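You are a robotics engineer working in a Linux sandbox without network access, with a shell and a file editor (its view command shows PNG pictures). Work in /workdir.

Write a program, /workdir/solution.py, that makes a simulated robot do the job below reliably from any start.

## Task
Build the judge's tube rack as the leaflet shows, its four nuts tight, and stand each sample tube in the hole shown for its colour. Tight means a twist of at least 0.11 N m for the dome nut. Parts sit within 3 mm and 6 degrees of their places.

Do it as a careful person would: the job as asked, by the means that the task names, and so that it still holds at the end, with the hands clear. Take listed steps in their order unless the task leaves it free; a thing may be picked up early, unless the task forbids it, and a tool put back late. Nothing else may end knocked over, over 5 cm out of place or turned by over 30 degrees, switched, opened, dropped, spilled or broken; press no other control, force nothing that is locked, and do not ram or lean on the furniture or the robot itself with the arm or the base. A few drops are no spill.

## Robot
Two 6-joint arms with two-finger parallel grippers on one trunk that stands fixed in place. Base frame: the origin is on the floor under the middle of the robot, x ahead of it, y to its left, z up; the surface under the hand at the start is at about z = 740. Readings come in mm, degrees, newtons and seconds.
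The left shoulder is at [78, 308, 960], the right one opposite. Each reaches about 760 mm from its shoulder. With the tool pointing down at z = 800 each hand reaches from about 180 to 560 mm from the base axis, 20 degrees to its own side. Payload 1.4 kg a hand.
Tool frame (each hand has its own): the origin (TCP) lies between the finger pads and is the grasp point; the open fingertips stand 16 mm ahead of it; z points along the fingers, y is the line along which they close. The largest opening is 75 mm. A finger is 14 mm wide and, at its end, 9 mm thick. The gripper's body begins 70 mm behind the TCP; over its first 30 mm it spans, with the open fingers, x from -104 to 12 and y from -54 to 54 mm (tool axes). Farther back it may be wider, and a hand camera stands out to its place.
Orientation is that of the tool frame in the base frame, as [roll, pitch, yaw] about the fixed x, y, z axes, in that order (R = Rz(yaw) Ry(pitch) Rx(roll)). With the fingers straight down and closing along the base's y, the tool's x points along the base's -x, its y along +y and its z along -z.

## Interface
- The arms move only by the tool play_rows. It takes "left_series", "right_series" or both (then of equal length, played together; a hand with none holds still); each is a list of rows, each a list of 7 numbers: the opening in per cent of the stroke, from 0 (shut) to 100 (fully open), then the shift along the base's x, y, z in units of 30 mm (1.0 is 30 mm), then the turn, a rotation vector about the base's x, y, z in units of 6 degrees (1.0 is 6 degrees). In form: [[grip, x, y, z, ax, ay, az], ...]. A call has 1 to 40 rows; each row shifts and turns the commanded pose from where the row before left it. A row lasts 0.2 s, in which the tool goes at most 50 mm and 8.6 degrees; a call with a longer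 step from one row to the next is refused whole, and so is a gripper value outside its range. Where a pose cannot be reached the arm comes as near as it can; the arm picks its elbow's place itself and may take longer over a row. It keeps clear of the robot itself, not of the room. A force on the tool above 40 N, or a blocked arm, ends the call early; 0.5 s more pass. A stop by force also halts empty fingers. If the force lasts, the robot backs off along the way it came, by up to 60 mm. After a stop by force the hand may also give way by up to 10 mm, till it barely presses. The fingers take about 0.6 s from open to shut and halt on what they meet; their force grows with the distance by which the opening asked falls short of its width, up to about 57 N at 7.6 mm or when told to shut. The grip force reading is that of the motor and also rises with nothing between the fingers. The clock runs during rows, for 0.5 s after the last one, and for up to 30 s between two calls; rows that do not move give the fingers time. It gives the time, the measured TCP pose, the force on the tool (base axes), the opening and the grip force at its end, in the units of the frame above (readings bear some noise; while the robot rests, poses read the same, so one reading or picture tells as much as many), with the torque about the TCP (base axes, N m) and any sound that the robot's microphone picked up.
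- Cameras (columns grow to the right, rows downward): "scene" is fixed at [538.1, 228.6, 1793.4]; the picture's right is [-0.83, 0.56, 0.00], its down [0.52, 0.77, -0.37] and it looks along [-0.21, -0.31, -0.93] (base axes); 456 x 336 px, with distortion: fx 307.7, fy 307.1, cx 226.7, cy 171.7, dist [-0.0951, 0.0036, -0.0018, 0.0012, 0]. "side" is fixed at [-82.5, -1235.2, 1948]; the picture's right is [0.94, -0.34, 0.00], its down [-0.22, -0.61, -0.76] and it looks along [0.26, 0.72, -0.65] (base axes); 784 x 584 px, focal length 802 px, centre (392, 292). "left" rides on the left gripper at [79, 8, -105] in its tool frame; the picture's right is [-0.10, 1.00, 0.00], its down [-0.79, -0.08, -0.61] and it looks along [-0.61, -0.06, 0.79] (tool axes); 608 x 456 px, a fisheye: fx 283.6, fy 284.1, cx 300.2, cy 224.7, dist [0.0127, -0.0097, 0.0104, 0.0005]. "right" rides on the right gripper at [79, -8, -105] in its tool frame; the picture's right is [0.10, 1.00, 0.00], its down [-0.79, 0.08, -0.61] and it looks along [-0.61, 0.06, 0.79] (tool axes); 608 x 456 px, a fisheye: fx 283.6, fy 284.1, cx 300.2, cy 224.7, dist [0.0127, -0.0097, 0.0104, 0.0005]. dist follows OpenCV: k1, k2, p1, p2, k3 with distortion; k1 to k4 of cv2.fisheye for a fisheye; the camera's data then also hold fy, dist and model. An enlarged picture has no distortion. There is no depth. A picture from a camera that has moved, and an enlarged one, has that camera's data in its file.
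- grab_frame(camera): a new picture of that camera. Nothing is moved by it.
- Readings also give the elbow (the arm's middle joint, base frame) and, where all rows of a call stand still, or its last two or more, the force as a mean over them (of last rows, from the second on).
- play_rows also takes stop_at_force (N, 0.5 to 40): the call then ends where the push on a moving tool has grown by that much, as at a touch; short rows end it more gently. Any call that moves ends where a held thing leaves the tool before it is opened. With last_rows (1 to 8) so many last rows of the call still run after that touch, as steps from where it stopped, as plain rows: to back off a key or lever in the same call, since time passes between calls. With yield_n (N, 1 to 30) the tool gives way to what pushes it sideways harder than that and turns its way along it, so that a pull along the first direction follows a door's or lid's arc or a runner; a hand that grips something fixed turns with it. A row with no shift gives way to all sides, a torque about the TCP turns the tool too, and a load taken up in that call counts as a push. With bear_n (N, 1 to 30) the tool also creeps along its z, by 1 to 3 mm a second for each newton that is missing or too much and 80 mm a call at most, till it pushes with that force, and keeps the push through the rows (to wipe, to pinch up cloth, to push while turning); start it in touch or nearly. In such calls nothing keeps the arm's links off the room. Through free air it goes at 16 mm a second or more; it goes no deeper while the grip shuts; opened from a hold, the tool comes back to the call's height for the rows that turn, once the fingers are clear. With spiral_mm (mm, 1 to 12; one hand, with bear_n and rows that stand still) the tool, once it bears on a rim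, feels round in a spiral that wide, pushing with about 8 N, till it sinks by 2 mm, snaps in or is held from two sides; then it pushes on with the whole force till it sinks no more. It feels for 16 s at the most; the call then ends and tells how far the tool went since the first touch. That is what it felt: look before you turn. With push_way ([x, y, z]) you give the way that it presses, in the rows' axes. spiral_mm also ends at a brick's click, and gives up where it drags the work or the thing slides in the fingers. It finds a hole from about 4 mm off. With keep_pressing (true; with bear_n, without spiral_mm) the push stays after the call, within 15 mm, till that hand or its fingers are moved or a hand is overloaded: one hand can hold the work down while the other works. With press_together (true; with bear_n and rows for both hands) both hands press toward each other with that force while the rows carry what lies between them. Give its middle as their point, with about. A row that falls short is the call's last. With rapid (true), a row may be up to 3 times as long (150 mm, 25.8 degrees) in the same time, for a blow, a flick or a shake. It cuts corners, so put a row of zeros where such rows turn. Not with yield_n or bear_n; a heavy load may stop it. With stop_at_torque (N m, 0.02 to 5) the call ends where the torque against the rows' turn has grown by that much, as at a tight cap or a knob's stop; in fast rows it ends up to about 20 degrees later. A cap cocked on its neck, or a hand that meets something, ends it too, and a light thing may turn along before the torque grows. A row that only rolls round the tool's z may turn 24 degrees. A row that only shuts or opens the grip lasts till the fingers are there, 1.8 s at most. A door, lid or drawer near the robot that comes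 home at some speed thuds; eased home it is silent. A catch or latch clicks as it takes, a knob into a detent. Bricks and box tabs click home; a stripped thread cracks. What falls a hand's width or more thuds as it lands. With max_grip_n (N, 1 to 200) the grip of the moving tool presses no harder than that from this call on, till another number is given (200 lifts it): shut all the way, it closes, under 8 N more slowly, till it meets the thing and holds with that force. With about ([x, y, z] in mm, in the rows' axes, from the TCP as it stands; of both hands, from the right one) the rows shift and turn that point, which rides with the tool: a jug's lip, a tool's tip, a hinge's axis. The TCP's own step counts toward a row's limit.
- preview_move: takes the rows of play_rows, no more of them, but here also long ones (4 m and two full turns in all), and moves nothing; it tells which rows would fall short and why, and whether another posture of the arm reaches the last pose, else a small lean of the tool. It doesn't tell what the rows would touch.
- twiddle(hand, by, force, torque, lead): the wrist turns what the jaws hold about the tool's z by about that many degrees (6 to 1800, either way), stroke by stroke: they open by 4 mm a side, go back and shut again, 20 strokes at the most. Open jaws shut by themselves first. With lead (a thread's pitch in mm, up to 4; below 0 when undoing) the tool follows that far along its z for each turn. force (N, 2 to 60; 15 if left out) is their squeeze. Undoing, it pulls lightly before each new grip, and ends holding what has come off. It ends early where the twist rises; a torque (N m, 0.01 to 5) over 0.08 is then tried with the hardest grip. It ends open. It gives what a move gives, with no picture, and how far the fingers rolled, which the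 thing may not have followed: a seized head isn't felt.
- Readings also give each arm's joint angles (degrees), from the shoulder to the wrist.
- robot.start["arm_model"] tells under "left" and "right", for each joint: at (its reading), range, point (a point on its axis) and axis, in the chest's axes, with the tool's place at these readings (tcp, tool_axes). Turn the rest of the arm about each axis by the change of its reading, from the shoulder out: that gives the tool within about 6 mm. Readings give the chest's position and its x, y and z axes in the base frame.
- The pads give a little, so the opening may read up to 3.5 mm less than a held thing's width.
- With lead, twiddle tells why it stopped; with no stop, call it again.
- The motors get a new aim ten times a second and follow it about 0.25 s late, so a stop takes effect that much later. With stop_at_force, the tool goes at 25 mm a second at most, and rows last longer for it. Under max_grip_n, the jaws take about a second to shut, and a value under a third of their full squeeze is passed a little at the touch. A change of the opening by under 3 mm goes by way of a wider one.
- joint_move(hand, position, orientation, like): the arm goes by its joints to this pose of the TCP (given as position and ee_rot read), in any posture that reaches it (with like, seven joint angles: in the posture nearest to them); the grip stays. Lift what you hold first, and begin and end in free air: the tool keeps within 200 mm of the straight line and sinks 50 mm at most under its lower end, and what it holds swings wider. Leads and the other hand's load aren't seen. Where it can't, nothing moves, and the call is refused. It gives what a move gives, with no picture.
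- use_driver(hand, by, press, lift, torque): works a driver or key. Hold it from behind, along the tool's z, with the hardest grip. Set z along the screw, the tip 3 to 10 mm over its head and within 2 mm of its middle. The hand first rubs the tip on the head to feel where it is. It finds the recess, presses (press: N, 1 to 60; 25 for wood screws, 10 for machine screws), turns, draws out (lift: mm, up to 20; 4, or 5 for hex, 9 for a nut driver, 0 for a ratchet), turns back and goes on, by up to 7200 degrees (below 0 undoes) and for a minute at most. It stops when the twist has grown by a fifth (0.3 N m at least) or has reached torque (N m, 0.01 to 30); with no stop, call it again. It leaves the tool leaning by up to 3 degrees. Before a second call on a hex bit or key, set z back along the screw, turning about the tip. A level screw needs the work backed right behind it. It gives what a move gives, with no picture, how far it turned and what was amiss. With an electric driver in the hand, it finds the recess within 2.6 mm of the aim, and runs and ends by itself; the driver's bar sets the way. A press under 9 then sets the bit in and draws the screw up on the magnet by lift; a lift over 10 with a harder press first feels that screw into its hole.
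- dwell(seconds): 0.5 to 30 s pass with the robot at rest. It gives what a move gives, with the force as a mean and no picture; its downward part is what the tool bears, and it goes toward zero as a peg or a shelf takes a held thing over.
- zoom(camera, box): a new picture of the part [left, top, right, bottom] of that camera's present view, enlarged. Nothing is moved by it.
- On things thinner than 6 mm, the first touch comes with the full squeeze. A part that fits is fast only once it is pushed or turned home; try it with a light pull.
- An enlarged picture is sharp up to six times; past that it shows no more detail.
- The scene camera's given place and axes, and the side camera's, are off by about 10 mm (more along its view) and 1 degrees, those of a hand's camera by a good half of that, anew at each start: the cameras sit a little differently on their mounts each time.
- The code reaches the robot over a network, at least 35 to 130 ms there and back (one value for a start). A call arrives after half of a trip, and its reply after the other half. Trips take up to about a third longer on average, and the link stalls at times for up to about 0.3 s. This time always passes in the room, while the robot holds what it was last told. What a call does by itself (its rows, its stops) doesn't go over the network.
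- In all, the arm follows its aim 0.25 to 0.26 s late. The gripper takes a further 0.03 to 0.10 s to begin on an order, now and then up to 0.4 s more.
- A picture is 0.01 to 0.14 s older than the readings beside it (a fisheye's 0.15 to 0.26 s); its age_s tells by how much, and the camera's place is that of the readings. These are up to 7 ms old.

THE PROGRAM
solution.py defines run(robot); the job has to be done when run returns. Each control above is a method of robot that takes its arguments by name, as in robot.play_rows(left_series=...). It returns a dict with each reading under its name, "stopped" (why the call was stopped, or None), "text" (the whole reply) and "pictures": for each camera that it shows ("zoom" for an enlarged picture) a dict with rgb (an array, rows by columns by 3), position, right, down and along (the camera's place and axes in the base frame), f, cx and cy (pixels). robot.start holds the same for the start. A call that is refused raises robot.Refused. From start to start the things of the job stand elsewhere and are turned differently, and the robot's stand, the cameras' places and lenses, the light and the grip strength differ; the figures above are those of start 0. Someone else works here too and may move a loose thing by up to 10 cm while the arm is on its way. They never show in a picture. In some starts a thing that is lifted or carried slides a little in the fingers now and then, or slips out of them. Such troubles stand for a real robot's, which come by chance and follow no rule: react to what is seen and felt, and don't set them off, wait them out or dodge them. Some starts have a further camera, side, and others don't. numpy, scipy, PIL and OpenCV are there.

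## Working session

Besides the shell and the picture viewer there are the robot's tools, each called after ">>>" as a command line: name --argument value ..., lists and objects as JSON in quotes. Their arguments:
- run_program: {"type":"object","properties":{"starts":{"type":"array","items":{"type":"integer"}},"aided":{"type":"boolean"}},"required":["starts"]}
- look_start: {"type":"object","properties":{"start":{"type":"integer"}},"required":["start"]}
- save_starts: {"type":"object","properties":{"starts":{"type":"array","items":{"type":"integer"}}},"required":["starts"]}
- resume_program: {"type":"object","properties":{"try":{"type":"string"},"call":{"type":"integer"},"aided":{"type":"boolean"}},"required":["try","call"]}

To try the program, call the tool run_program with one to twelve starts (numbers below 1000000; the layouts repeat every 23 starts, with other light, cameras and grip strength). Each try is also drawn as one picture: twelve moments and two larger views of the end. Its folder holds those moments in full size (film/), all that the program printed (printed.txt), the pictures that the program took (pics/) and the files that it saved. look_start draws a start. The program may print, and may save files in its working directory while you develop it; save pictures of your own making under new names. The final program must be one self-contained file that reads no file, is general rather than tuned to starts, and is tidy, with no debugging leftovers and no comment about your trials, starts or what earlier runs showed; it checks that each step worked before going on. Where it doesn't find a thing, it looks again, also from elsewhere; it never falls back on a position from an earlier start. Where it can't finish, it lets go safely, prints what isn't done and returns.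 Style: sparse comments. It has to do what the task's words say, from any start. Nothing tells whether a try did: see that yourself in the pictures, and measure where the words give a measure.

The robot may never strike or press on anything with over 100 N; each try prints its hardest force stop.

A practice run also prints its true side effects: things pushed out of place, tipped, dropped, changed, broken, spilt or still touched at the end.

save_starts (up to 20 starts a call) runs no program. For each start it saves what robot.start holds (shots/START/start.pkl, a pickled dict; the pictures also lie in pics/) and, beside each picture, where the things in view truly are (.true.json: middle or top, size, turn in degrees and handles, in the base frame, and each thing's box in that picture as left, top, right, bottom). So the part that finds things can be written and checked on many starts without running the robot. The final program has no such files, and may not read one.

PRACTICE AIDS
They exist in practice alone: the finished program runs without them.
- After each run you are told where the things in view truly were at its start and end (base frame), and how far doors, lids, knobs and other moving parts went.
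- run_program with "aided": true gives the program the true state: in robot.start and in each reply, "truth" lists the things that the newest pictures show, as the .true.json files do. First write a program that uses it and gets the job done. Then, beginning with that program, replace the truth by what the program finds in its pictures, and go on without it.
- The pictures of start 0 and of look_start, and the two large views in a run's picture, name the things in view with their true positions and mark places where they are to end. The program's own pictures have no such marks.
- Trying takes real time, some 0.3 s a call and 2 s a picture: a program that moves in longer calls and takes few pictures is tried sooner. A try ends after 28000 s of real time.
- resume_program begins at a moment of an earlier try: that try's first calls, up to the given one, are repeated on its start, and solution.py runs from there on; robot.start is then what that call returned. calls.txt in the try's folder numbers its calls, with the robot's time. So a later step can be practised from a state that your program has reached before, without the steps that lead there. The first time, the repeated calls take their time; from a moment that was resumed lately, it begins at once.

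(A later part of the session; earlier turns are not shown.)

```bash
cd /workdir && cat src/h_plan.py
```

```text
# ---------------------------------------------------------------- choosing grasps

HALF_TURN = flat((0, 0, 0), np.pi)


class Hold:
    """A way of gripping a thing: the tool's pose in the thing's axes, and the thing's width between the fingers.

    A rough hold only serves to bring a lying part nearer and to set it down as it was.
    """

    def __init__(self, point, axes, width, cost, force=25, pad=11, gaps=(18, 10), rough=False):
        self.tool = frame(point, axes) @ frame((0, 0, -pad))
        self.width, self.cost, self.force, self.gaps, self.rough = width, cost, force, gaps, rough


def pad_height(lean, pad=11):
    """How far the middle of the pads is above the fingers' lowest corner."""
    return (16 - pad) * np.cos(lean * DEG) + 6.7 * abs(np.sin(lean * DEG))


def base_holds():
    """By a rod, with the fingers closing toward the weight."""
    return [Hold(rod + EZ * 50, facing(np.arctan2(rod[1], rod[0]) + (side + skew) * DEG, lean * DEG), 5,
                 abs(skew) / 15 + abs(lean - 30) / 40, 60, 6, (24,))
            for rod in RODS for side in (90, -90) for skew in (0, -20, 20, -40, 40) for lean in (10, 30, 45)]


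def plate_holds(depth):
    """Across its width, or by two of its large holes."""
    edges = [Hold((x, 0, pad_height(lean) - depth), facing(0, lean * DEG), 58, abs(lean) / 50 + abs(x) / 60, 40, gaps=(15,))
             for x in (0, -20) for lean in (-15, 0, 15, 30, 45)]
    return edges + [Hold((a + b) / 2, facing(90 * DEG, lean * DEG), 14, 2.5 + abs(lean - 40) / 30, 40,
                         16 + (6.7 * np.sin(lean * DEG) - min(depth, 6)) / np.cos(lean * DEG), (13,))
                    for a, b in zip(HOLES[2::2], HOLES[::2]) for lean in (20, 35, 45, 52)]


def standing_holds(kind):
    """From above, and leaning ever farther out."""
    width, low = 2 * SIZES[kind][1], {"short": 3, "long": 24, "nut": 1.5, "tube": 99}[kind]
    return [Hold(EZ * (low + pad_height(lean)), facing(0, lean * DEG), width, (lean / 45) ** 2, 42 if kind == "nut" else 25)
            for lean in (0, 12, 25, 36, 46, 54, -15, -28) + (61,) * (low > 20)]


def lying_holds(kind):
    """Slanting along the part, so that it can be stood up, or else from its side or its ends."""
    (length, radius), along = SIZES[kind], {"short": 8, "long": 29, "nut": 6, "tube": 102}[kind]
    found = [Hold((-np.sign(lean) * (1 + pad_height(90 - abs(lean)) - radius), 0, along), facing(0, lean * DEG), 2 * radius, 1)
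             for lean in (-50, -42, -35, 70)]
    for lean, ends in itertools.product((0, 25, 42, 54), (0, 1)[:1 + (kind != "tube")]):
        for heading in (90, -90) if ends else (0, 180):
            axes = turn(EY * 90 * DEG) @ facing(heading * DEG, lean * DEG)
            found.append(Hold((1 + pad_height(lean) - radius, 0, length / 2 if ends else min(along, 0.65 * length)), axes,
                              length if ends else 2 * radius, 6 + ends + (lean / 45) ** 2, rough=True))
    return found


def holds(thing):
    if thing.kind == "base":
        return base_holds()
    if thing.kind == "plate":
        return plate_holds(7 if thing.place[2] > TABLE + 14 else 3.8)
    return lying_holds(thing.kind) if thing.lying else standing_holds(thing.kind)


def alike(thing):
    """The poses that look the same as a thing's own."""
    if thing.kind == "base":
        return [thing.pose]
    if thing.kind == "plate":
        return [thing.pose, thing.pose @ HALF_TURN]
    if thing.lying:
        spin = np.arctan2(thing.pose[2, 1], thing.pose[2, 0])
        ends = [np.eye(4), frame(EZ * SIZES[thing.kind][0], turn(EX * np.pi))][:1 + (thing.kind in ("short", "long"))]
        return [thing.pose @ flat((0, 0, 0), spin + half) @ end for half in (0, np.pi) for end in ends]
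    spins = [a + off for a in range(0, 360, 60) for off in (-12, 0, 12)] if thing.kind == "nut" else range(0, 360, 10)
    return [thing.pose @ flat((0, 0, 0), a * DEG) for a in spins]


class Stance:
    """A thing's pose with a hand on it, what that costs, and how far above its seat the hand has to stop."""

    def __init__(self, cost=np.inf, pose=None, opening=None, drop=0):
        self.cost, self.pose, self.opening, self.drop = cost, pose, opening, drop


def posture_cost(hand, M, spare=0.5):
    q, short = hand.model.guess(M)
    room = joint_room(q) / DEG
    if short > -spare or room < 1:
        return np.inf, q
    shunned = sum(cost for other, cost in hand.shunned if abs(other - q).max() < 14 * DEG)
    return (max(0, 22 - room) / 14) ** 2 + max(0, 1 + short / 25) + 0.2 * norm(q[4:]) + shunned, q


def hidden(hand, M, point, relief):
    return relief.headroom(np.linspace(point, apply(M, hand.model.mount[:3, 3]), 30)[4:], 2) <= 0


def best_stance(hand, tool, poses, relief, openings, drops=(0,), limit=np.inf, spare=0.5, rise=75, watched=True):
    """The cheapest of a thing's poses for a hand whose tool has a given pose in the thing's axes.

    The arm must have reach to spare there, and as far above as it has to rise.
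    """
    best = Stance(limit)
    postures = [(*posture_cost(hand, pose @ tool, spare), pose) for pose in poses]
    for cost, q, pose in sorted(postures, key=lambda posture: posture[0]):
        if watched and cost < best.cost:
            cost += 4 * hidden(hand, shifted(pose @ tool, EZ * 45), apply(pose @ tool, EZ * 11), relief)
        for drop, (k, opening) in itertools.product(drops, enumerate(openings)):
            extra = cost + drop / 25 + 0.8 * k
            if extra >= best.cost:
                continue
            margin = clearance(hand, q, relief, opening, tool=shifted(pose @ tool, EZ * drop), close=True)
            total = extra + {14: 0, 6: 0.3, 2: 1.2, 0: 3, -1: np.inf}[margin]
            if total < best.cost and posture_cost(hand, shifted(pose @ tool, EZ * rise), spare)[0] < 50:
                best = Stance(total, pose, opening, drop)
    return best if best.pose is not None else Stance()


class Goal:
    """Where a thing is to go: its pose, in the rack's axes if it goes there."""
    DROPS = {"short": (0, 15, 30, 45), "long": (0, 15), "tube": (1, 6, 12)}

    def __init__(self, scene, thing, pose, on_rack=False):
        self.scene, self.kind, self.local, self.on_rack = scene, thing.kind, pose, on_rack
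        self.drops = self.DROPS.get(self.kind, (0,)) if on_rack else (0, 2, 4, 6)
        self.relief = scene.relief(thing, spared=pose[:3, 3] if on_rack else None)

    @property
    def pose(self):
        return self.scene.rack.pose @ self.local if self.on_rack else self.local

    @property
    def entry(self):
        """How far above its seat the thing meets the rods or its hole."""
        return {"plate": ROD_TIP + 4, "tube": 60}.get(self.kind, ROD_TIP) - self.local[2, 3]

    def stance(self, hand, tool, width, lying=False, limit=np.inf):
        """The best way to bring the thing there. A squat part may be let go aslant over the table, as it rights itself."""
        lean = -np.arcsin(np.clip(tool[2, 0], -1, 1)) / DEG * (self.kind in SMALL and not lying)
        tilt = 0 if self.on_rack or self.kind == "long" or -30 < lean < 60 else lean - np.clip(lean, -20, 52)
        if abs(tilt) > 26 or self.on_rack and not (-20 if self.kind == "nut" else -55) < lean < 30:
            return Stance()
        if lying:
            side = HALF_TURN @ frame((SIZES[self.kind][0] / 2, 0, SIZES[self.kind][1]), turn(-EY * 90 * DEG))
            poses = [self.pose @ flat((0, 0, 0), a * DEG) @ side for a in range(0, 360, 15)]
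        else:
            aslant = frame(EZ * 8 * np.sin(abs(tilt) * DEG), turn(EY * tilt * DEG))
            poses = [pose @ aslant for pose in alike(Thing("short" if self.kind == "nut" else self.kind, self.pose))]
        slant = max(0, -lean - 35) / 6 if self.on_rack else abs(tilt) / 12
        spare, rise = (10, self.entry + 22) if self.on_rack else (6, 60)
        stance = best_stance(hand, tool, poses, self.relief, [width + (20 if self.kind == "base" else 7)], self.drops,
                             limit - slant, spare, rise, not self.on_rack)
        stance.cost += slant
        return stance


class Plan:
    def __init__(self, cost=np.inf, thing=None, hand=None, hold=None, pick=None, goal=None, end=None):
        self.cost, self.thing, self.hand, self.hold, self.pick, self.goal, self.end = cost, thing, hand, hold, pick, goal, end


def pickings(hands, thing, relief):
    """The ways of picking a thing up, the cheapest first."""
    found = []
    for hold, hand in itertools.product(holds(thing), hands):
        if norm((thing.middle - hand.root)[:2]) < 800:
            openings = [hold.width + gap for gap in hold.gaps]
            pick = best_stance(hand, hold.tool, alike(thing), relief, openings, spare=0.5 + 2 * thing.tries * (thing.kind in SMALL))
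            if pick.pose is not None:
                found.append(Plan(hold.cost + 0.3 * hand.parked + pick.cost, thing, hand, hold, pick))
    return sorted(found, key=lambda plan: plan.cost)


def plan_move(picks, goal, limit=np.inf):
    """The best of some ways of picking a thing up, to take it to its goal in one move."""
    best = Plan(limit)
    for plan in picks:
        if plan.cost < best.cost and not (plan.hold.rough and goal.on_rack):
            end = goal.stance(plan.hand, plan.hold.tool, plan.hold.width, plan.hold.rough, best.cost - plan.cost)
            if end.pose is not None:
                best = Plan(plan.cost + end.cost, plan.thing, plan.hand, plan.hold, plan.pick, goal, end)
    return best if best.hand else Plan()


@contextlib.contextmanager
def supposing(thing, pose):
    real, thing.pose = thing.pose, pose
    yield
    thing.pose = real


def spans(hands, points):
    """How far points are from each arm's shoulder, seen from above."""
    return np.array([norm((points - hand.root)[..., :2], axis=-1) for hand in hands])


def spaced(poses, count, distance):
    """The first of some poses on the table that differ from each other."""
    chosen = []
    while len(poses) and len(chosen) < count:
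        chosen.append(poses[0])
        poses = poses[norm(poses[:, :2, 3] - poses[0, :2, 3], axis=1) + 100 * norm(poses[:, :2, 0] - poses[0, :2, 0], axis=1) > distance]
    return chosen


def free_spots(scene, hands, thing):
    """Poses in which a thing could be set down on the table within easy reach, the best first."""
    spots, relief = grid(np.arange(250, 680, 15), np.arange(-450, 451, 15), (TABLE,)), scene.relief(thing)
    if thing.kind == "plate":
        poses = np.array([flat(spot + EZ * 4, a * DEG) for spot in spots[::2] for a in range(0, 180, 30)])
        room = relief.room(poses[:, None, :3, 3] + SLAB[::6, :3] @ poses[:, :3, :3].transpose(0, 2, 1)).min(1)
    else:
        poses = np.array([frame(spot) for spot in spots])
        room = relief.room(spots)
    places = poses[:, :3, 3]
    far = spans(hands, places)
    cost = np.maximum(75 - room, 0) / 15 + np.maximum(far.max(0) - 430, 0) / 60 + np.maximum(far.min(0) - 440, 0) / 30 \
        + np.maximum(320 - places[:, 0], 0) / 50
    usable = (room > (65 if thing.kind == "tube" else 24)) & scene.on_table(places, 100 if thing.kind == "plate" else 50)
    return spaced(poses[usable][cost[usable].argsort()], 30, 60)


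def site_costs(hands, relief, poses):
    """How awkward it would be to build the rack in each of some poses, and how much room it would have."""
    def placed(points):
        return poses[:, None, :3, 3] + points @ poses[:, :3, :3].transpose(0, 2, 1)
    rods = placed(RODS)
    far = spans(hands, rods)
    room = relief.room(placed(np.vstack([box_points((-74, -29, 0), (74, 29, 1), 20), grid((-30, 0, 30), (-43,), (0,))]))).min(1)
    tall = (relief.height(rods, 60) > TABLE + 80).mean(1)
    return (np.maximum(far.min(0).max(1) - 435, 0) / 14) ** 2 + np.maximum(far.max(0).mean(1) - 520, 0) / 45 + 2 * tall \
        + np.maximum(290 - rods[..., 0].min(1), 0) / 35 + np.maximum(50 - room, 0) / 25 + 0.7 * poses[:, 0, 0] ** 2, room


def plan_site(scene, hands):
    """A move of the base to where the hands can work on it much better, if there is one."""
    rack, relief = scene.rack, scene.relief(scene.rack)
    plates = [(plate, pickings(hands, plate, scene.relief(plate))) for plate in scene.loose if plate.kind == "plate"]

    def plates_cost(pose):
        with supposing(rack, pose):
            return sum(min(plan_move(picks, Goal(scene, plate, frame(EZ * 18), True)).cost, 9) for plate, picks in plates) / 2

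    poses = np.array([flat(place, a * DEG) for place in grid(np.arange(250, 500, 12), np.arange(-400, 401, 15), (BASE_TOP,))
                      for a in range(0, 360, 15)])
    costs, room = np.hstack([site_costs(hands, relief, some) for some in np.array_split(poses, 20)])
    best = Plan(site_costs(hands, relief, rack.pose[None])[0][0] + plates_cost(rack.pose) - 1.5)
    usable = (room > 18) & scene.on_table(poses[:, :3, 3], 80) & (costs < best.cost)
    picks = pickings(hands, rack, relief)
    for pose in spaced(poses[usable][costs[usable].argsort()], 60, 50):
        cost = site_costs(hands, relief, pose[None])[0][0] + apart(pose, rack.pose)[1] / 2
        plan = plan_move(picks, Goal(scene, rack, pose), best.cost - cost)
        plan.cost += cost + (plates_cost(pose) if plan.hand else 0)
        best = plan if plan.cost < best.cost else best
    return best


def plan_detour(scene, hands, thing, picks, goal=None):
    """A move of a thing to a free spot, from where it is easier to take to its goal."""
    best = Plan()
    for rank, spot in enumerate(free_spots(scene, hands, thing)):
        plan = plan_move(picks, Goal(scene, thing, spot), best.cost - rank / 3)
        if plan.hand and goal:
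            with supposing(thing, plan.end.pose if plan.hold.rough else spot):
                later = pickings(hands, thing, scene.relief(thing))
            erectable = plan.hold.rough and any(not other.hold.rough for other in later)
            plan.cost += min(plan_move(later, goal).cost, 8 if erectable else 30)
        plan.cost += rank / 3
        best = plan if plan.cost < best.cost else best
        if best.cost < picks[0].cost + 3 + rank / 2:
            break
    return best


def plan_part(scene, hands, pairs):
    """The best move toward getting one of some things onto its seat: straight there, or to a handier place first."""
    picks = {thing: pickings(hands, thing, scene.relief(thing)) for thing in dict(pairs)}
    best = Plan()
    for rank, (thing, seat) in enumerate(pairs):
        if best.cost < 5 and not np.array_equal(seat, pairs[rank - 1][1]):
            break
        plan = plan_move(picks[thing], Goal(scene, thing, frame(seat), True), best.cost)
        best = plan if plan.hand else best
    for thing, seat in dict(pairs[::-1]).items():
        if picks[thing] and picks[thing][0].cost + 4 < best.cost and (thing.kind != "tube" or thing.lying):
            plan = plan_detour(scene, hands, thing, picks[thing], Goal(scene, thing, frame(seat), True))
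            plan.cost += 2.5
            best = plan if plan.cost < best.cost else best
    stuck = [thing for thing in picks if not picks[thing]]
    best = best if best.hand else plan_clearing(scene, hands, stuck)
    for thing in stuck:
        if not best.hand and thing.kind in SMALL and spans(hands, thing.middle).min() > 620:
            best = plan_drag(scene, hands, thing)
    return best


def plan_clearing(scene, hands, things):
    """A move that takes a small part out of the way of one of some things."""
    for thing in things:
        others = sorted((other for other in scene.loose if other.kind in SMALL and other is not thing),
                        key=lambda other: norm(other.place - thing.place))
        for count, other in enumerate(others[:5], 1):
            cleared = copy.copy(scene)
            cleared.loose = [kept for kept in scene.loose if kept not in others[:count]]
            picks = pickings(hands, thing, cleared.relief(thing)) and pickings(hands, other, scene.relief(other))
            if picks:
                return plan_detour(scene, hands, other, picks)
    return Plan()


def plan_drag(scene, hands, thing):
    """A move in which the side of the shut fingers bears on a small part that is too far off to grip, and draws it nearer."""
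    hand, relief = hands[spans(hands, thing.middle).argmin()], scene.relief(thing)
    heading = np.arctan2(*(thing.middle - hand.root)[1::-1])
    ahead = flat((*thing.middle[:2], 0), heading)
    far, _, top = apply(inv(ahead), thing.points).max(0)
    pulls = [turn(EZ * (heading + a * DEG)) @ (-45, 0, 0) for a in (0, 25, -25, 50, -50)]
    pulls = [pull for pull in pulls if relief.height(np.linspace(0, pull, 12) + thing.middle, 8).max() <= scene.ground(thing.middle)]
    for spare, beyond, lean, pull, roll in itertools.product((6, 2), (4, 1, -2), range(44, 81, 2), pulls, (60, -60, 90, -90)):
        axes = facing(0, lean * DEG, roll * DEG)
        points = hand_points(0) @ axes.T
        tip = points[points[:, 2] < points[:, 2].min() + 1].mean(0)
        M = ahead @ frame((far + beyond, 0, top) - tip, axes)
        way = [shifted(M, shift) for shift in (EZ * 35, -EZ * 4, pull - EZ * 8)]
        postures = [(*posture_cost(hand, pose, spare), pose) for pose in way]
        if all(cost < 12 and clearance(hand, q, relief, 0, tool=pose, close=True) > 2 for cost, q, pose in postures):
            return Plan(0, thing, hand, pick=Stance(0, M), end=Stance(0, shifted(M, pull)))
    return Plan()


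def plan_view(scene, hands, point):
    """A hand and a pose from which its camera sees a point from near by."""
    relief, options = scene.relief(), []
    for hand, heading, lean, height in itertools.product(hands, range(0, 360, 20), (0, 20, 40, 55), (75, 110, 150)):
        M = frame(point + EZ * height, facing(heading * DEG, lean * DEG)) @ frame((0, 0, -lean / 2))
        cost, q = posture_cost(hand, M)
        options.append((cost + lean / 40 + height / 40 + 0.3 * hand.parked, hand, M, q))
    for cost, hand, M, q in sorted(options, key=lambda option: option[0]):
        if cost < np.inf and clearance(hand, q, relief, 50, tool=M) == MARGINS[0] and not hidden(hand, M, point + EZ * 12, relief):
            return hand, M
    raise Lost("a place cannot be seen from near by")


def plan_lookout(hand, M, slab, relief, opening, load=None):
    """A pose near a given one, and turned like it, from which the camera has a good view of a slab."""
    lens = copy.copy(hand.lens)
    lens.tool, lens.opening, lens.pose = M, opening, M @ hand.model.mount
    mask_hand(lens, load)
    options = []
    for offset in grid(range(-90, 91, 30), range(-90, 91, 30), (0, 35, 70)):
        pose = shifted(slab.pose, -offset)
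        shown = lens.shows(lens.project(apply(pose, seen_from(lens, pose, slab.outline)[:, :3])))
        steepness = unit(lens.pose[:3, 3] - pose[:3, 3])[2]
        options.append((min(shown.mean(), 0.85) + min(steepness, 0.55) - norm(offset) / 700, shifted(M, offset)))
    for _, lookout in sorted(options, key=lambda option: -option[0]):
        cost, q = posture_cost(hand, lookout, 3)
        if cost < 8 and clearance(hand, q, relief, opening, load, lookout) == MARGINS[0]:
            return lookout
    return M


def plan_touch(scene, hand):
    """A pose in which the fingertips rest on a bare spot of the table."""
    relief = scene.relief()
    spots = grid(np.arange(300, 540, 20), np.arange(-100, 420, 20) * hand.side, (TABLE,))
    spots = spots[(relief.room(spots) > 35) & scene.on_table(spots, 50)]
    for spot in sorted(spots, key=lambda spot: norm(spot[:2] - (420, 150 * hand.side))):
        M = frame(spot + EZ * 16, facing(np.arctan2(*(spot - hand.root)[1::-1])))
        cost, q = posture_cost(hand, M)
        if cost < 2 and clearance(hand, q, relief, 20, tool=shifted(M, EZ), close=True) == MARGINS[0]:
            return M
    return None


NUT_GAP = 24


def nut_grip(foot, heading, height):
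    """The tool over a nut's seat, with the fingertips at a height above it."""
    return frame(foot + EZ * (16 + height), facing(heading))


def plan_strokes(scene, hands, nut):
    """The hand that can best turn a nut, and the first and last heading of its swing."""
    foot = apply(scene.rack.pose, nut.place)
    relief, best = scene.relief(nut, spared=nut.place), (-np.inf, None, 0, 0)
    for hand in hands:
        ahead, run = np.arctan2(*(foot - hand.root)[1::-1]), []
        for heading in ahead + np.arange(110, -111, -10) * DEG:
            M = nut_grip(foot, heading, 0.5)
            cost, q = posture_cost(hand, M)
            free = cost < 3.5 and clearance(hand, q, relief, NUT_GAP, tool=M, close=True) >= 0
            run = (run + [(heading, cost)])[-19:] if free else []
            worth = len(run) - 4 * np.mean([cost for _, cost in run] or [0])
            if len(run) > 6 and worth > best[0]:
                best = (worth, hand, run[0][0], run[-1][0])
    return best[1:]
```

```bash
cd /workdir && cat src/g_scene.py src/j_job.py
```

```text
# ---------------------------------------------------------------- the scene

STEPS = [("short", RODS), ("plate", [EZ * 18]), ("long", RODS + EZ * 18), ("plate", [EZ * 60]),
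         ("nut", RODS + EZ * 60), ("tube", HOLES)]


def crosses_slab(camera, points, z):
    """Whether the line of sight to each point meets a slab of the rack at that height, and whether before the point."""
    t = (z - camera[2]) / np.where(points[:, 2] == camera[2], 1e-6, points[:, 2] - camera[2])
    hit = camera + t[:, None] * (points - camera)
    return (abs(hit[:, 0]) < 75) & (abs(hit[:, 1]) < 30) & (t > 0), t < 1


def covers_place(pose, x, y, place):
    return np.all(abs(apply(inv(pose), place)[:2]) < (x, y))


class Rack(Thing):
    """The base, with the parts built onto it posed in its own axes."""

    def __init__(self, pose):
        super().__init__("base", pose)
        self.parts = []

    @property
    def decks(self):
        return [0.0] + [part.place[2] for part in self.parts if part.kind == "plate"]

    def settle(self):
        self.pose = flat((*self.place[:2], BASE_TOP), yaw_of(self.pose))

    def empty(self, kind, seats):
        return [seat for seat in seats if not any(part.kind == kind and norm(part.place - seat) < 1 for part in self.parts)]

    def open_seats(self):
        """The kind of part that comes next, and the places that still lack one, in the handiest order."""
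        for kind, seats in STEPS:
            outward = 1 if kind == "nut" else -1
            seats = sorted(self.empty(kind, seats), key=lambda seat: abs(seat[0]) * 10 + outward * apply(self.pose, seat)[0])
            if seats:
                return kind, seats
        return None, []

    def bare_from(self, rod):
        return max([0] + [part.points[:, 2].max() for part in self.parts
                          if part.kind == "plate" or norm((part.place - rod)[:2]) < 1])

    def outline(self, camera):
        rows = [label_outline(camera)]
        rows += [side_edges(camera, rod, 2.45, self.bare_from(rod) + 2, ROD_TIP - 2, 0, 5) for rod in RODS
                 if self.bare_from(rod) < ROD_TIP - 6]
        rows += [side_edges(camera, part.place, 6, 2, 36, 0, 6) for part in self.parts if part.kind == "long"]
        rows = np.vstack(rows)
        for z in self.decks[1:]:
            rows = rows[~np.all(crosses_slab(camera, rows[:, :3], z), 0)]
        for deck in self.decks:
            rim = moved_outline(lambda eye: slab_outline(eye, 4 if deck else 8), frame(EZ * deck))(camera)
            rim = rim[(rim[:, 1] > -28) | (abs(rim[:, 0]) > 42) | (deck > 0)]
            for z in set(self.decks) - {deck}:
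                rim = rim[~crosses_slab(camera, rim[:, :3], z)[0]]
            rows = np.vstack([rows, rim])
        return rows

    def raise_on(self, relief, without, spared):
        """Draws the rack into a relief, but for some of its parts and the rod at a spared place."""
        relief.block(corners(self.pose, 74, 29), BASE_TOP + self.decks[-1])
        relief.block(apply(self.pose, grid((-30, 30), (-43, -29), (0,))), BASE_TOP - 2)
        for rod in RODS:
            if spared is None or norm((rod - spared)[:2]) > 1:
                relief.post(apply(self.pose, rod), 2.5, BASE_TOP + ROD_TIP)
        for part in self.parts:
            if part not in without:
                relief.block(apply(self.pose, part.points), BASE_TOP + part.points[:, 2].max())


class Scene:
    """What is known of the table."""

    def __init__(self):
        self.board = self.leaflet = self.rack = self.colours = self.table = None
        self.stand, self.block, self.loose, self.leads, self.blanks = [], [], [], [], []

    def wanted(self, kind):
        return COUNTS[kind] - sum(part.kind == kind for part in self.rack.parts)

    def lacking(self, *kinds):
        """How many things of these kinds are neither on the rack nor known to lie about."""
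        return sum(map(self.wanted, kinds)) - sum(thing.kind in kinds for thing in self.loose)

    def dismiss(self, thing):
        """Forgets a thing that a close look did not bear out."""
        thing.examined = False
        self.loose = [other for other in self.loose if other is not thing]
        self.blanks.append(thing.middle)

    def dismissed(self, thing):
        return any(norm((thing.middle - blank)[:2]) < 8 for blank in self.blanks)

    def ground(self, place):
        if covers_place(self.rack.pose, 74, 29, place):
            return BASE_TOP + self.rack.decks[-1]
        return BOARD_TOP if self.board and covers_place(self.board.pose, 75, 100, place) else TABLE

    def relief(self, *without, spared=None):
        relief = Relief()
        if self.board:
            relief.block(corners(self.board.pose, 75, 100), BOARD_TOP)
            for peg in PEGS:
                relief.post(apply(self.board.pose, peg), 1.5, BOARD_TOP + 11)
        if self.leaflet is not None:
            for depth in range(0, 140, 7):
                relief.block(apply(self.leaflet, grid((depth - 2, 200), (-218, 218), (0,))), TABLE + 10 + 2.2 * depth)
        for points in self.stand + self.block + [thing.points for thing in self.loose if thing not in without]:
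            relief.block(points, points[:, 2].max())
        if self.rack and self.rack not in without:
            self.rack.raise_on(relief, without, spared)
        return relief

    def covers(self):
        """The corners of what hides the table."""
        hiding = [thing.points for thing in self.loose + [self.rack] if thing.kind in ("base", "plate", "tube")]
        hiding += [apply(self.rack.pose, part.points) for part in self.rack.parts]
        hiding += [apply(self.rack.pose, grid((-32, 32), (-45, -29), (-11, -2)))]
        return hiding + [np.vstack(pieces) for pieces in (self.stand, self.block) if pieces]

    def note_stand(self, plates):
        if len(plates) == 2 and abs(norm(plates[0].place - plates[1].place) - 90) < 8:
            middle = frame((plates[0].place + plates[1].place) / 2, plates[0].pose[:3, :3])
            self.stand = [apply(middle, grid(x, y, z)) for x, y, z in (
                ((-55, -41), (-83, 83), (-18, -4)), ((41, 55), (-83, 83), (-18, -4)), ((-41, 41), (-8, 8), (-18, -12)))]

    def note_block(self, tubes):
        if len(tubes) == 6:
            middle, sides, angle = cv2.minAreaRect(np.float32([tube.place[:2] for tube in tubes]))
            if max(sides) < 115:
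                x, y = np.array(sides) / 2 + 25
                self.block = [apply(flat((*middle, TABLE), angle * DEG), grid((-x, x), (-y, y), (0, 42)))]

    def take_in_slabs(self, pictures):
        """Finds the board, the base and the loose plates. Returns them."""
        view, count = mosaic(pictures, level(750))
        allowed = table_top(view) & (count > 1)
        self.board = find_board(view) or self.board
        slabs = find_slabs(view, allowed)
        if self.rack:
            self.find_rack(pictures, slabs, allowed)
        else:
            self.rack = next((Rack(slab.pose) for slab in slabs if slab.kind == "base"), None)
            if not self.rack:
                return []
            self.rack.examined = True
        plates = [slab for slab in slabs if slab.kind == "plate" and norm(slab.place - self.rack.place) > 50]
        plates = plates[:self.wanted("plate")]
        for plate in plates:
            heights = [frame((*plate.place[:2], z), plate.pose[:3, :3]) for z in (PLATE_TOP, self.ground(plate.place) + 4)]
            plate.pose = best_of(vote(best_views(pictures, plate.place, 6), pose, slab_outline, 8) for pose in heights)[1]
        self.loose = plates + [thing for thing in self.loose if thing.kind in SMALL and thing.examined]
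        return [mark for mark in (self.board, self.rack) if mark] + plates

    def find_rack(self, pictures, slabs, allowed):
        """Finds the rack again. With parts on it, it is taken not to have turned round."""
        rack, poses = self.rack, [slab.pose for slab in slabs if slab.kind == "base"]
        if rack.parts:
            tops = find_slabs(mosaic(pictures, level(BASE_TOP + rack.decks[-1] - 1))[0], allowed)
            poses = [flat((*top.place[:2], BASE_TOP), yaw_of(rack.pose) + wrap(yaw_of(top.pose) - yaw_of(rack.pose), np.pi))
                     for top in tops]
        poses = [pose @ flat((0, 0, 0), a * DEG) for pose in poses for a in (-2, 0, 2)] + [rack.pose]
        score, pose = best_of(vote(best_views(pictures, pose[:3, 3], 5), pose, rack.outline, 6) for pose in poses)
        rack.examined = score > 0.4
        if rack.examined:
            rack.pose = pose

    def take_in_rest(self, pictures):
        view = mosaic(pictures, level(TABLE + 1))[0]
        if not self.colours:
            self.leaflet = find_leaflet(view)
            if self.leaflet is None:
                return
        self.table = table_top(view) & ~region(apply(self.leaflet, grid((-6, 300), (-220, 220), (0,))))
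        known = [thing for thing in self.loose if thing.kind in SMALL]
        self.loose = [thing for thing in self.loose if thing.kind == "plate"]
        self.note_stand(self.loose)
        self.take_in_tubes(pictures)
        if not self.colours_agree():
            self.colours = read_map(pictures, self.leaflet) or self.colours
        self.leads = []
        if self.lacking(*SMALL):
            self.take_in_parts(pictures, known)

    def take_in_tubes(self, pictures):
        placed = [apply(self.rack.pose, part.place) for part in self.rack.parts if part.kind == "tube"]
        tubes = [tube for tube in find_tubes(pictures, self.leaflet) if tube.score > 0.3 + 0.25 * self.dismissed(tube)
                 and all(norm(tube.place - place) > 17 for place in placed)][:self.wanted("tube")]
        self.note_block(tubes)
        self.loose += tubes

    def colours_agree(self):
        """Whether the tubes that stand about are those that the leaflet shows for the empty holes."""
        empty = self.rack.empty("tube", HOLES)
        return self.colours and sorted(map(self.colour_for, empty)) == sorted(t.colour for t in self.loose if t.kind == "tube")

    def colour_for(self, hole):
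        return self.colours[norm(HOLES - hole, axis=1).argmin()]

    def take_in_parts(self, pictures, known):
        """Finds spacers and nuts. Those that are not clearly seen, nor known from a close look, are kept as leads."""
        rack, views = self.rack, covered(pictures, self.covers())
        table = self.table & ~region(corners(rack.pose, 76, 31))
        if self.board:
            board, pegs = self.board.pose, [region(corners(self.board.pose @ frame(peg), 6, 6)) for peg in PEGS]
            parts = find_parts(views, TABLE, table & ~region(corners(board, 75, 100)))
            parts += find_parts(views, BOARD_TOP, region(corners(board, 73, 98)) & ~np.any(pegs, 0))
        else:
            parts = find_parts(views, TABLE, table)
        if rack.parts:
            rods = [region(corners(rack.pose @ frame(rod), 6, 6)) for rod in RODS]
            parts += find_parts(pictures, BASE_TOP + rack.decks[-1], region(corners(rack.pose, 71, 26)) & ~np.any(rods, 0), True)
        for part in parts:
            part.score -= 0.25 * (not self.on_table(part.place[None], 25)[0]) + 0.2 * self.dismissed(part)
        found = [thing for thing in known if any(norm((thing.middle - part.place)[:2]) < 12 for part in parts)]
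        for part in sorted(parts, key=lambda part: -part.score):
            if all(norm((other.points - part.place)[:, :2], axis=1).min() > 8.5 for other in found):
                found.append(part)
        count = self.lacking(*SMALL)
        self.loose += [part for part in found[:count] if part.examined or part.score > 0.68]
        self.leads = [part for part in found[:count + 6] if part not in self.loose]

    def on_table(self, points, margin):
        inside = cv2.distanceTransform(np.uint8(np.pad(self.table, 1)), cv2.DIST_L2, 3)[1:-1, 1:-1] * CELL
        return map_values(inside, points) > margin


# ---------------------------------------------------------------- the job

NAMES = {"short": "short spacers", "long": "long spacers", "plate": "plates", "nut": "tight nuts", "tube": "tubes"}


class Job(Worker):
    def __init__(self, robot):
        super().__init__(robot)
        self.robot = robot
        self.stale, self.sited, self.troubled = True, False, False

    def wanted_pairs(self):
        """The loose things that could go onto the rack next, each with its seat."""
        kind, seats = self.scene.rack.open_seats()
        things = sorted((thing for thing in self.scene.loose if thing.kind == kind), key=lambda thing: thing.place[0])
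        return [(thing, seat) for seat in seats for thing in things if kind != "tube" or thing.colour == self.scene.colour_for(seat)]

    def inspect(self, part):
        """Looks closely at a small part of doubtful kind, or at something that may be one."""
        scene = self.scene
        scene.leads = [lead for lead in scene.leads if lead is not part]
        try:
            self.examine(self.view(part.middle), part)
        except Lost:
            return scene.dismiss(part)
        taken = [other.middle for other in scene.loose] + list(apply(scene.rack.pose, RODS))
        if norm((taken - part.middle)[:, :2], axis=1).min() > 7:
            scene.loose.append(part)

    def search_for(self, kind):
        """Looks for a part that is needed among those that were taken for another kind."""
        scene = self.scene
        doubtful = [thing for thing in scene.loose if thing.kind in SMALL and not thing.examined]
        doubtful.sort(key=lambda thing: (scene.lacking(thing.kind) >= 0, thing.score))
        if kind not in SMALL or not doubtful + scene.leads:
            raise Lost(f"no {kind} is to be had")
        self.inspect((doubtful + scene.leads)[0])

    def move(self, plan):
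        plan.thing.tries += 1
        if plan.thing.tries > 6 and plan.thing is not self.scene.rack:
            self.scene.dismiss(plan.thing)
            raise Lost(f"a {plan.thing.kind} cannot be brought to its place")
        if plan.goal is None:
            self.stale = True
            return self.drag(plan)
        picked = self.pick(plan)
        if picked and plan.goal.on_rack:
            self.thread_on(plan.goal, plan.end)
        elif picked:
            self.set_down(plan.end.pose, plan.end.drop, plan.end.opening)
        return picked

    def add(self, kind):
        """Makes a move toward getting a part of a kind onto the rack."""
        known = kind != "tube" or self.scene.colours_agree()
        plan = plan_part(self.scene, self.hands, self.wanted_pairs()) if known else Plan()
        if plan.hand:
            self.move(plan)
        else:
            self.search_for(kind)

    def look_over(self):
        self.survey()
        scene = self.scene
        if not (scene.rack and scene.rack.examined and scene.colours):
            raise Lost("the base or the leaflet is not to be seen")
        self.stale = False

    def advance(self):
        """Does the next thing that is to be done. Returns False if nothing is left."""
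        scene, rack = self.scene, self.scene.rack
        unsure = [part for part in rack.parts if not part.examined] if rack and rack.examined else []
        for thing in scene.loose + [rack] * bool(rack):
            thing.settle()
        if unsure:
            self.confirm(unsure[0])
        elif self.stale:
            self.look_over()
        elif not all(hand.grounded for hand in self.hands):
            self.feel_table(next(hand for hand in self.hands if not hand.grounded))
        elif scene.lacking(*SMALL) > 0 and scene.leads:
            self.inspect(scene.leads[0])
        elif not self.sited:
            plan = plan_site(scene, self.hands)
            self.sited = not plan.hand or rack.tries > 3 or self.move(plan)
        elif any(part.kind == "nut" and not part.tight for part in rack.parts):
            self.screw_down(next(part for part in rack.parts if part.kind == "nut" and not part.tight))
        elif not rack.open_seats()[1]:
            return False
        else:
            self.add(rack.open_seats()[0])
        return True

    def put_aside(self):
        """Sets the held thing down: a small part on a free spot if one can be reached, all else where it came from."""
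        thing, taken = self.thing, self.taken
        for spot in free_spots(self.scene, self.hands, thing) if thing.kind in SMALL else ():
            end = Goal(self.scene, thing, spot).stance(self.hand, inv(self.held), self.gripped + 1, taken.hold.rough)
            if end.pose is not None:
                return self.set_down(end.pose, end.drop, end.opening)
        self.set_down(taken.pick.pose, 1.5, taken.pick.opening)

    def recover(self):
        """Frees the hand after a step that went wrong, and makes it prefer other postures."""
        hand = self.hand
        if hand and not hand.parked:
            hand.shunned.append((hand.q, 1.0))
            if not self.thing and hand.grip == 0:
                hand.fingers(hand.opening + 9)
            self.rise(hand, 20)
        if self.thing:
            self.put_aside()
        self.troubled = False

    def progress(self):
        return sum(part.examined + part.tight for part in self.scene.rack.parts) if self.scene.rack else 0

    def work(self):
        """Goes on till all is done, or till setbacks pile up without progress."""
        setbacks, most = [], 0
        while setbacks.count(most) < 10 and len(setbacks) < 40:
            try:
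                if self.troubled:
                    self.recover()
                elif not self.advance():
                    break
            except (Trouble, self.robot.Refused) as trouble:
                print("Setback:", trouble)
                self.troubled, self.stale = True, self.stale or isinstance(trouble, Lost)
                setbacks.append(most)
            most = max(most, self.progress())

    def finish(self):
        """Leaves both hands empty and clear, and tells what is not done."""
        if self.troubled:
            with contextlib.suppress(Trouble):
                self.recover()
        if self.thing:
            height = apply(self.hand.tool, self.load)[:, 2].min() - TABLE
            with contextlib.suppress(Trouble):
                self.hand.glide(shifted(self.hand.tool, -EZ * height), stop_at_force=12)
            self.let_go(self.taken.pick.opening)
        for hand in self.hands:
            with contextlib.suppress(Trouble):
                self.park(hand)
        parts = self.scene.rack.parts if self.scene.rack else []
        for kind, name in NAMES.items():
            done = sum(part.kind == kind and part.examined and (part.tight or kind != "nut") for part in parts)
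            if done < COUNTS[kind]:
                print(f"Not done: {COUNTS[kind] - done} of the {name}")


def run(robot):
    job = Job(robot)
    job.work()
    job.finish()
```

```bash
cd /workdir && sed -n 305,340p src/i_work.py && cat src/f_find.py
```

```text
        for hand in self.hands:
            if self.scene.rack:
                self.park(hand)
            hand.grip, hand.parked = STROKE, True
            hand.swing([hand.joints(parking(hand))])
        offset = turn(EZ * 2.4 * self.surveys) @ np.array([22, 0, 12]) * (self.surveys > 0)
        pictures = [picture for hand in self.hands for picture in look_round(hand, offset)]
        self.surveys += 1
        self.take_in(pictures)

    def take_in(self, pictures):
        if self.scene.rack:
            self.scene.take_in_slabs([mask_hand(picture) for picture in pictures])
        else:
            self.calibration.begin(pictures)
            self.calibration.refine(pictures, self.scene.take_in_slabs(pictures), 10)
        if self.scene.rack:
            self.scene.take_in_rest(pictures)

    def feel_table(self, hand):
        """Touches the table with the fingertips, which tells the hand's height better than pictures do."""
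        hand.grounded, M = True, plan_touch(self.scene, hand)
        if M is not None:
            self.use(hand)
            hand.grip = 20
            self.go(hand, self.above(hand, M, 30))
            self.carry(hand.glide(shifted(M, EZ * 12)))
            hand.trim(shifted(M, EZ * 12), 1.0, 2)
            off = hand.touch(M)
            self.rise(hand, 30)
            hand.model.lower(off * (-4.5 < off < 7))

    def view(self, point):
        hand, M = plan_view(self.scene, self.hands, point)
        self.use(hand)
        hand.grip = 50


# ---------------------------------------------------------------- finding things

CELL = 1.5
MAP_SHAPE = round(np.ptp(MAP_X) / CELL), round(np.ptp(MAP_Y) / CELL)
HUES = {"red": 0, "yellow": 50, "green": 112, "blue": 222}


def mosaic(pictures, plane):
    """The median of the pictures on a plane, with the table at a grey of 150, and how many show each spot."""
    layers, count = np.empty((len(pictures), *MAP_SHAPE, 3), np.uint8), np.zeros(MAP_SHAPE, int)
    for layer, picture in zip(layers, pictures):
        view, shown = overhead(picture, plane, CELL)
        layer[:] = cv2.multiply(view, (*150 / table_colour(picture), 0))
        layer[~shown] = 255
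        count += shown
    layers.sort(0, kind="stable")
    return np.take_along_axis(layers, np.maximum(count - 1, 0)[None, ..., None] // 2, 0)[0] * (count > 0)[..., None], count


def map_values(view, points):
    return sample(view, ((np.asarray(points)[None, :, :2] - (MAP_X[0], MAP_Y[0])) / CELL - 0.5)[..., ::-1])[0]


def peaks(score, least, distance):
    """Yields the places of a map's peaks, the highest first."""
    score = score.copy()
    while score.max() > least:
        i, j = np.unravel_index(score.argmax(), score.shape)
        yield on_map((i, j), CELL), score[i, j]
        cv2.circle(score, (int(j), int(i)), round(distance / CELL), float(least), -1)


def find_board(view):
    for pose, length, width in rectangles(cork_coloured(view), CELL, BOARD_TOP):
        if abs(length - 200) < 25 and abs(width - 150) < 25:
            return Thing("board", flat(pose[:3, 3], wrap(yaw_of(pose) + 90 * DEG, np.pi)), "cork")
    return None


def find_slabs(view, allowed):
    """The base, known by its white label, and the plates."""
    dark = np.clip((110 - view.max(2).astype(np.float32)) / 50, 0, 1) * allowed
    offsets = grid(*[np.arange(-60, 61) * CELL] * 2, (0,))
    scores, angles, slabs = np.zeros(MAP_SHAPE, np.float32), np.zeros(MAP_SHAPE), []
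    for angle in np.arange(0, 180, 5) * DEG:
        x, y, _ = abs(offsets @ turn(EZ * angle)).T
        inside, around = (x < 72) & (y < 27), (x < 88) & (y < 43) & ((x > 78) | (y > 33))
        score = cv2.filter2D(dark, -1, np.float32(inside / inside.sum() - around / around.sum()).reshape(121, 121))
        angles[score > scores] = angle
        scores = np.maximum(score, scores)
    for place, _ in itertools.islice(peaks(scores, 0.6, 62), 3):
        pose = flat((*place, BASE_TOP), angles[tuple(np.int32(np.round((place - on_map((0, 0), CELL)) / CELL)))])
        label = grid(np.arange(-26, 27, 2), np.arange(-41, -31), (0,))
        whites = [np.percentile(map_values(view, apply(pose, label * s)).min(1), 60) for s in (1, -1)]
        slabs.append((max(whites), pose @ flat((0, 0, 0), np.pi * np.argmax(whites))))
    return [Thing("base", pose) if white > 165 else Thing("plate", shifted(pose, EZ * (PLATE_TOP - BASE_TOP)))
            for white, pose in slabs]


def colour_maps(view):
    """For each cap colour, how surely each pixel has it."""
    hue, saturation, value = np.moveaxis(cv2.cvtColor(view.astype(np.float32), cv2.COLOR_RGB2HSV), 2, 0)
    strong = np.clip((saturation - 0.28) / 0.17, 0, 1) * (value > 45)
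    return {name: strong * (abs(wrap(hue - HUES[name], 360)) < (10 if name == "yellow" else 15 if name == "red" else 35))
            for name in HUES}


def colour_scores(view):
    return {colour: cv2.GaussianBlur(likeness, (0, 0), 3.5 / CELL) - cv2.GaussianBlur(likeness, (0, 0), 14 / CELL)
            for colour, likeness in colour_maps(view).items()}


def find_leaflet(view):
    """The middle of the leaflet's foot, with x pointing away from the robot."""
    red, green, blue = cv2.split(cv2.blur(view.astype(np.float32), (3, 3)))
    cream = np.clip((red - (green + blue) / 2 - 2) / 5, 0, 1) * (red < 1.25 * blue) * (green > 115)
    offsets = grid(np.arange(-45, 46) * CELL, np.arange(-145, 146) * CELL, (0,))
    best = (0.25, None)
    for angle in np.arange(-16, 17, 2) * DEG:
        x, y, _ = (offsets @ turn(EZ * angle)).T
        kernel = np.sign(x) * (abs(x) < 15) * (abs(y) < 212)
        score = cv2.filter2D(cream, -1, np.float32(kernel / np.sum(kernel > 0)).reshape(91, 291), borderType=cv2.BORDER_CONSTANT)
        score[:round(340 / CELL)] = 0
        for place, strength in itertools.islice(peaks(score, best[0], 1), 1):
            best = (strength, flat((*place, TABLE), angle))
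    return best[1]


def read_map(pictures, leaflet):
    """The colour that the leaflet shows for each hole, or None."""
    plane = leaflet @ frame(R=turn(-EY * 66 * DEG)) @ frame((-200, 0, 0))
    scores = colour_scores(mosaic(pictures, plane)[0])
    dots = grid(np.arange(230, 285, 2), np.arange(-170, -60, 2), (0,))[:, None] + HOLES[:, [1, 0, 2]] * (1, -1, 0)
    values = np.array([map_values(score, dots.reshape(-1, 3)).reshape(-1, 6) for score in scores.values()])
    values = values[:, values.max(0).sum(1).argmax()]
    return [list(scores)[k] for k in values.argmax(0)] if values.max(0).min() > 0.25 else None


def best_views(pictures, point, count, size=14):
    around = point + grid((-size, size), (-size, size), (0, 2 * size))
    showing = [p for p in pictures if p.shows(p.project(around)).all()]
    return sorted(showing, key=lambda p: norm(p.pose[:3, 3] - point))[:count]


def vote(pictures, pose, outline, reach):
    """Shifts an outline over the ground to where the pictures together bear it out best. Returns how well, and there."""
    if not pictures:
        return 0.0, pose
    shifts, total = grid(*[np.arange(-reach, reach + 0.1, 1.25)] * 2, (0,)), []
    for picture in pictures:
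        rows = seen_from(picture, pose, outline)
        uv, normals = lay_over(picture, pose, rows)
        middle = apply(pose, rows[:, :3].mean(0))
        moved = uv + (picture.project(middle + shifts) - picture.project(middle))[:, None]
        blur = 0.8 if picture.lens is not None else max(1, round(0.4 * picture.scale(middle)))
        scores = agreement(picture.slopes(blur), moved, normals, rows[:, 9]).mean(1)
        total.append((scores + cv2.dilate(scores.reshape(round(len(shifts) ** 0.5), -1), np.ones((3, 3))).ravel()) / 2)
    total = np.sort(total, 0)[len(total) // 4:].mean(0)
    return total.max(), shifted(pose, shifts[total.argmax()])


def find_tubes(pictures, leaflet):
    """Upright tubes, in their block or on the table, the surest first."""
    tubes, found = [], []
    for z in (TABLE + 6, TABLE):
        view, count = mosaic(pictures, level(z + 110))
        for colour, score in colour_scores(view).items():
            for place, _ in peaks(score * (count > 1), 0.4, 20):
                tube = Thing("tube", frame((*place, z)), colour)
                views = [tube.channel(p) for p in best_views(pictures, tube.place + EZ * 95, 6)]
                if views and apply(inv(leaflet), tube.place)[0] < 0:
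                    tube.score, tube.pose = vote(views, tube.pose, tube.outline, 4)
                    tubes.append(tube)
    for tube in sorted(tubes, key=lambda tube: -tube.score):
        if all(norm(tube.place - other.place) > 19 for other in found):
            found.append(tube)
    return found


def resting_poses(kind, lying):
    """The ways in which a small part can rest on the ground at the origin."""
    if not lying:
        return [flat((0, 0, 0), a * DEG) for a in (range(0, 60, 15) if kind == "nut" else (0,))]
    length, radius = SIZES[kind]
    side = frame((-length / 2, 0, radius), turn(EY * 90 * DEG) @ turn(EZ * 30 * DEG * (kind == "nut")))
    return [flat((0, 0, 0), a * DEG) @ side for a in range(0, 180 if kind in ("short", "long") else 360, 4 if kind == "long" else 9)]


def guesses(pictures, place):
    """For each kind of small part, how well an upright one would explain the pictures of a place, and in which pose."""
    return {kind: best_of(vote(pictures, shifted(pose, place), OUTLINES[kind], 5) for pose in resting_poses(kind, False))
            for kind in SMALL}


def dark_spots(view, allowed):
    grey = cv2.GaussianBlur(view.mean(2, dtype=np.float32), (0, 0), 1.0)
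    around = cv2.morphologyEx(grey, cv2.MORPH_CLOSE, cv2.getStructuringElement(cv2.MORPH_ELLIPSE, (17, 17)))
    return list(itertools.islice(peaks(cv2.GaussianBlur((around - grey) * allowed, (0, 0), 2.2), 7, 13), 60))


def region(points):
    cells = (np.asarray(points)[:, :2] - (MAP_X[0], MAP_Y[0])) / CELL - 0.5
    return cv2.fillConvexPoly(np.zeros(MAP_SHAPE, np.uint8), cv2.convexHull(np.int32(np.round(cells[:, ::-1]))), 1) > 0


def corners(pose, x, y):
    return apply(pose, grid((-x, x), (-y, y), (0,)))


def table_top(view):
    """Where the map shows the table's top."""
    plain = (abs(view.mean(2) - 156) < 27) & (np.ptp(view, axis=2) < 50)
    plain = cv2.morphologyEx(np.uint8(plain), cv2.MORPH_OPEN, np.ones((9, 9)))
    contour = max(cv2.findContours(plain, cv2.RETR_EXTERNAL, cv2.CHAIN_APPROX_SIMPLE)[0], key=cv2.contourArea)
    return region(on_map(contour[:, 0, ::-1], CELL))


def best_guess(guessed):
    """The kind that some guesses point to. A short spacer's outline also fits the foot of the other parts."""
    if guessed["long"][0] > max(0.44, guessed["short"][0] - 0.12):
        return "long"
    return "nut" if guessed["nut"][0] > guessed["short"][0] - 0.035 else "short"


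def covered(pictures, covers):
    """Copies of the pictures in which things, given by their corners, are marked as hiding the ground."""
    pictures = [copy.copy(picture) for picture in pictures]
    for picture, points in itertools.product(pictures, covers):
        if apply(inv(picture.pose), points)[:, 2].max() > 0:
            picture.hide(points)
    return pictures


def find_parts(pictures, z, bare, black=False):
    """What may be spacers and nuts on a ground at a height, where it is bare."""
    view, count = mosaic(pictures, level(z + 1))
    view[count == 0] = 130
    parts = []
    for spot, strength in dark_spots(255 - view if black else view, bare & (count > 0)):
        place = np.r_[spot, z]
        views = best_views(pictures, place, 7, 4)
        if not views or any(norm(part.place - place) < 17 and part.score > 0.6 for part in parts):
            continue
        if vote(views[:4], frame(place), OUTLINES["short"], 5)[0] + strength / 200 > 0.45:
            guessed = guesses(views, place)
            part = Thing(best_guess(guessed), guessed[best_guess(guessed)][1])
            part.score = guessed[part.kind][0] + min(strength, 45) / 150 - 0.2 / len(views) - 0.25 * black
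            parts.append(part)
    return parts
```

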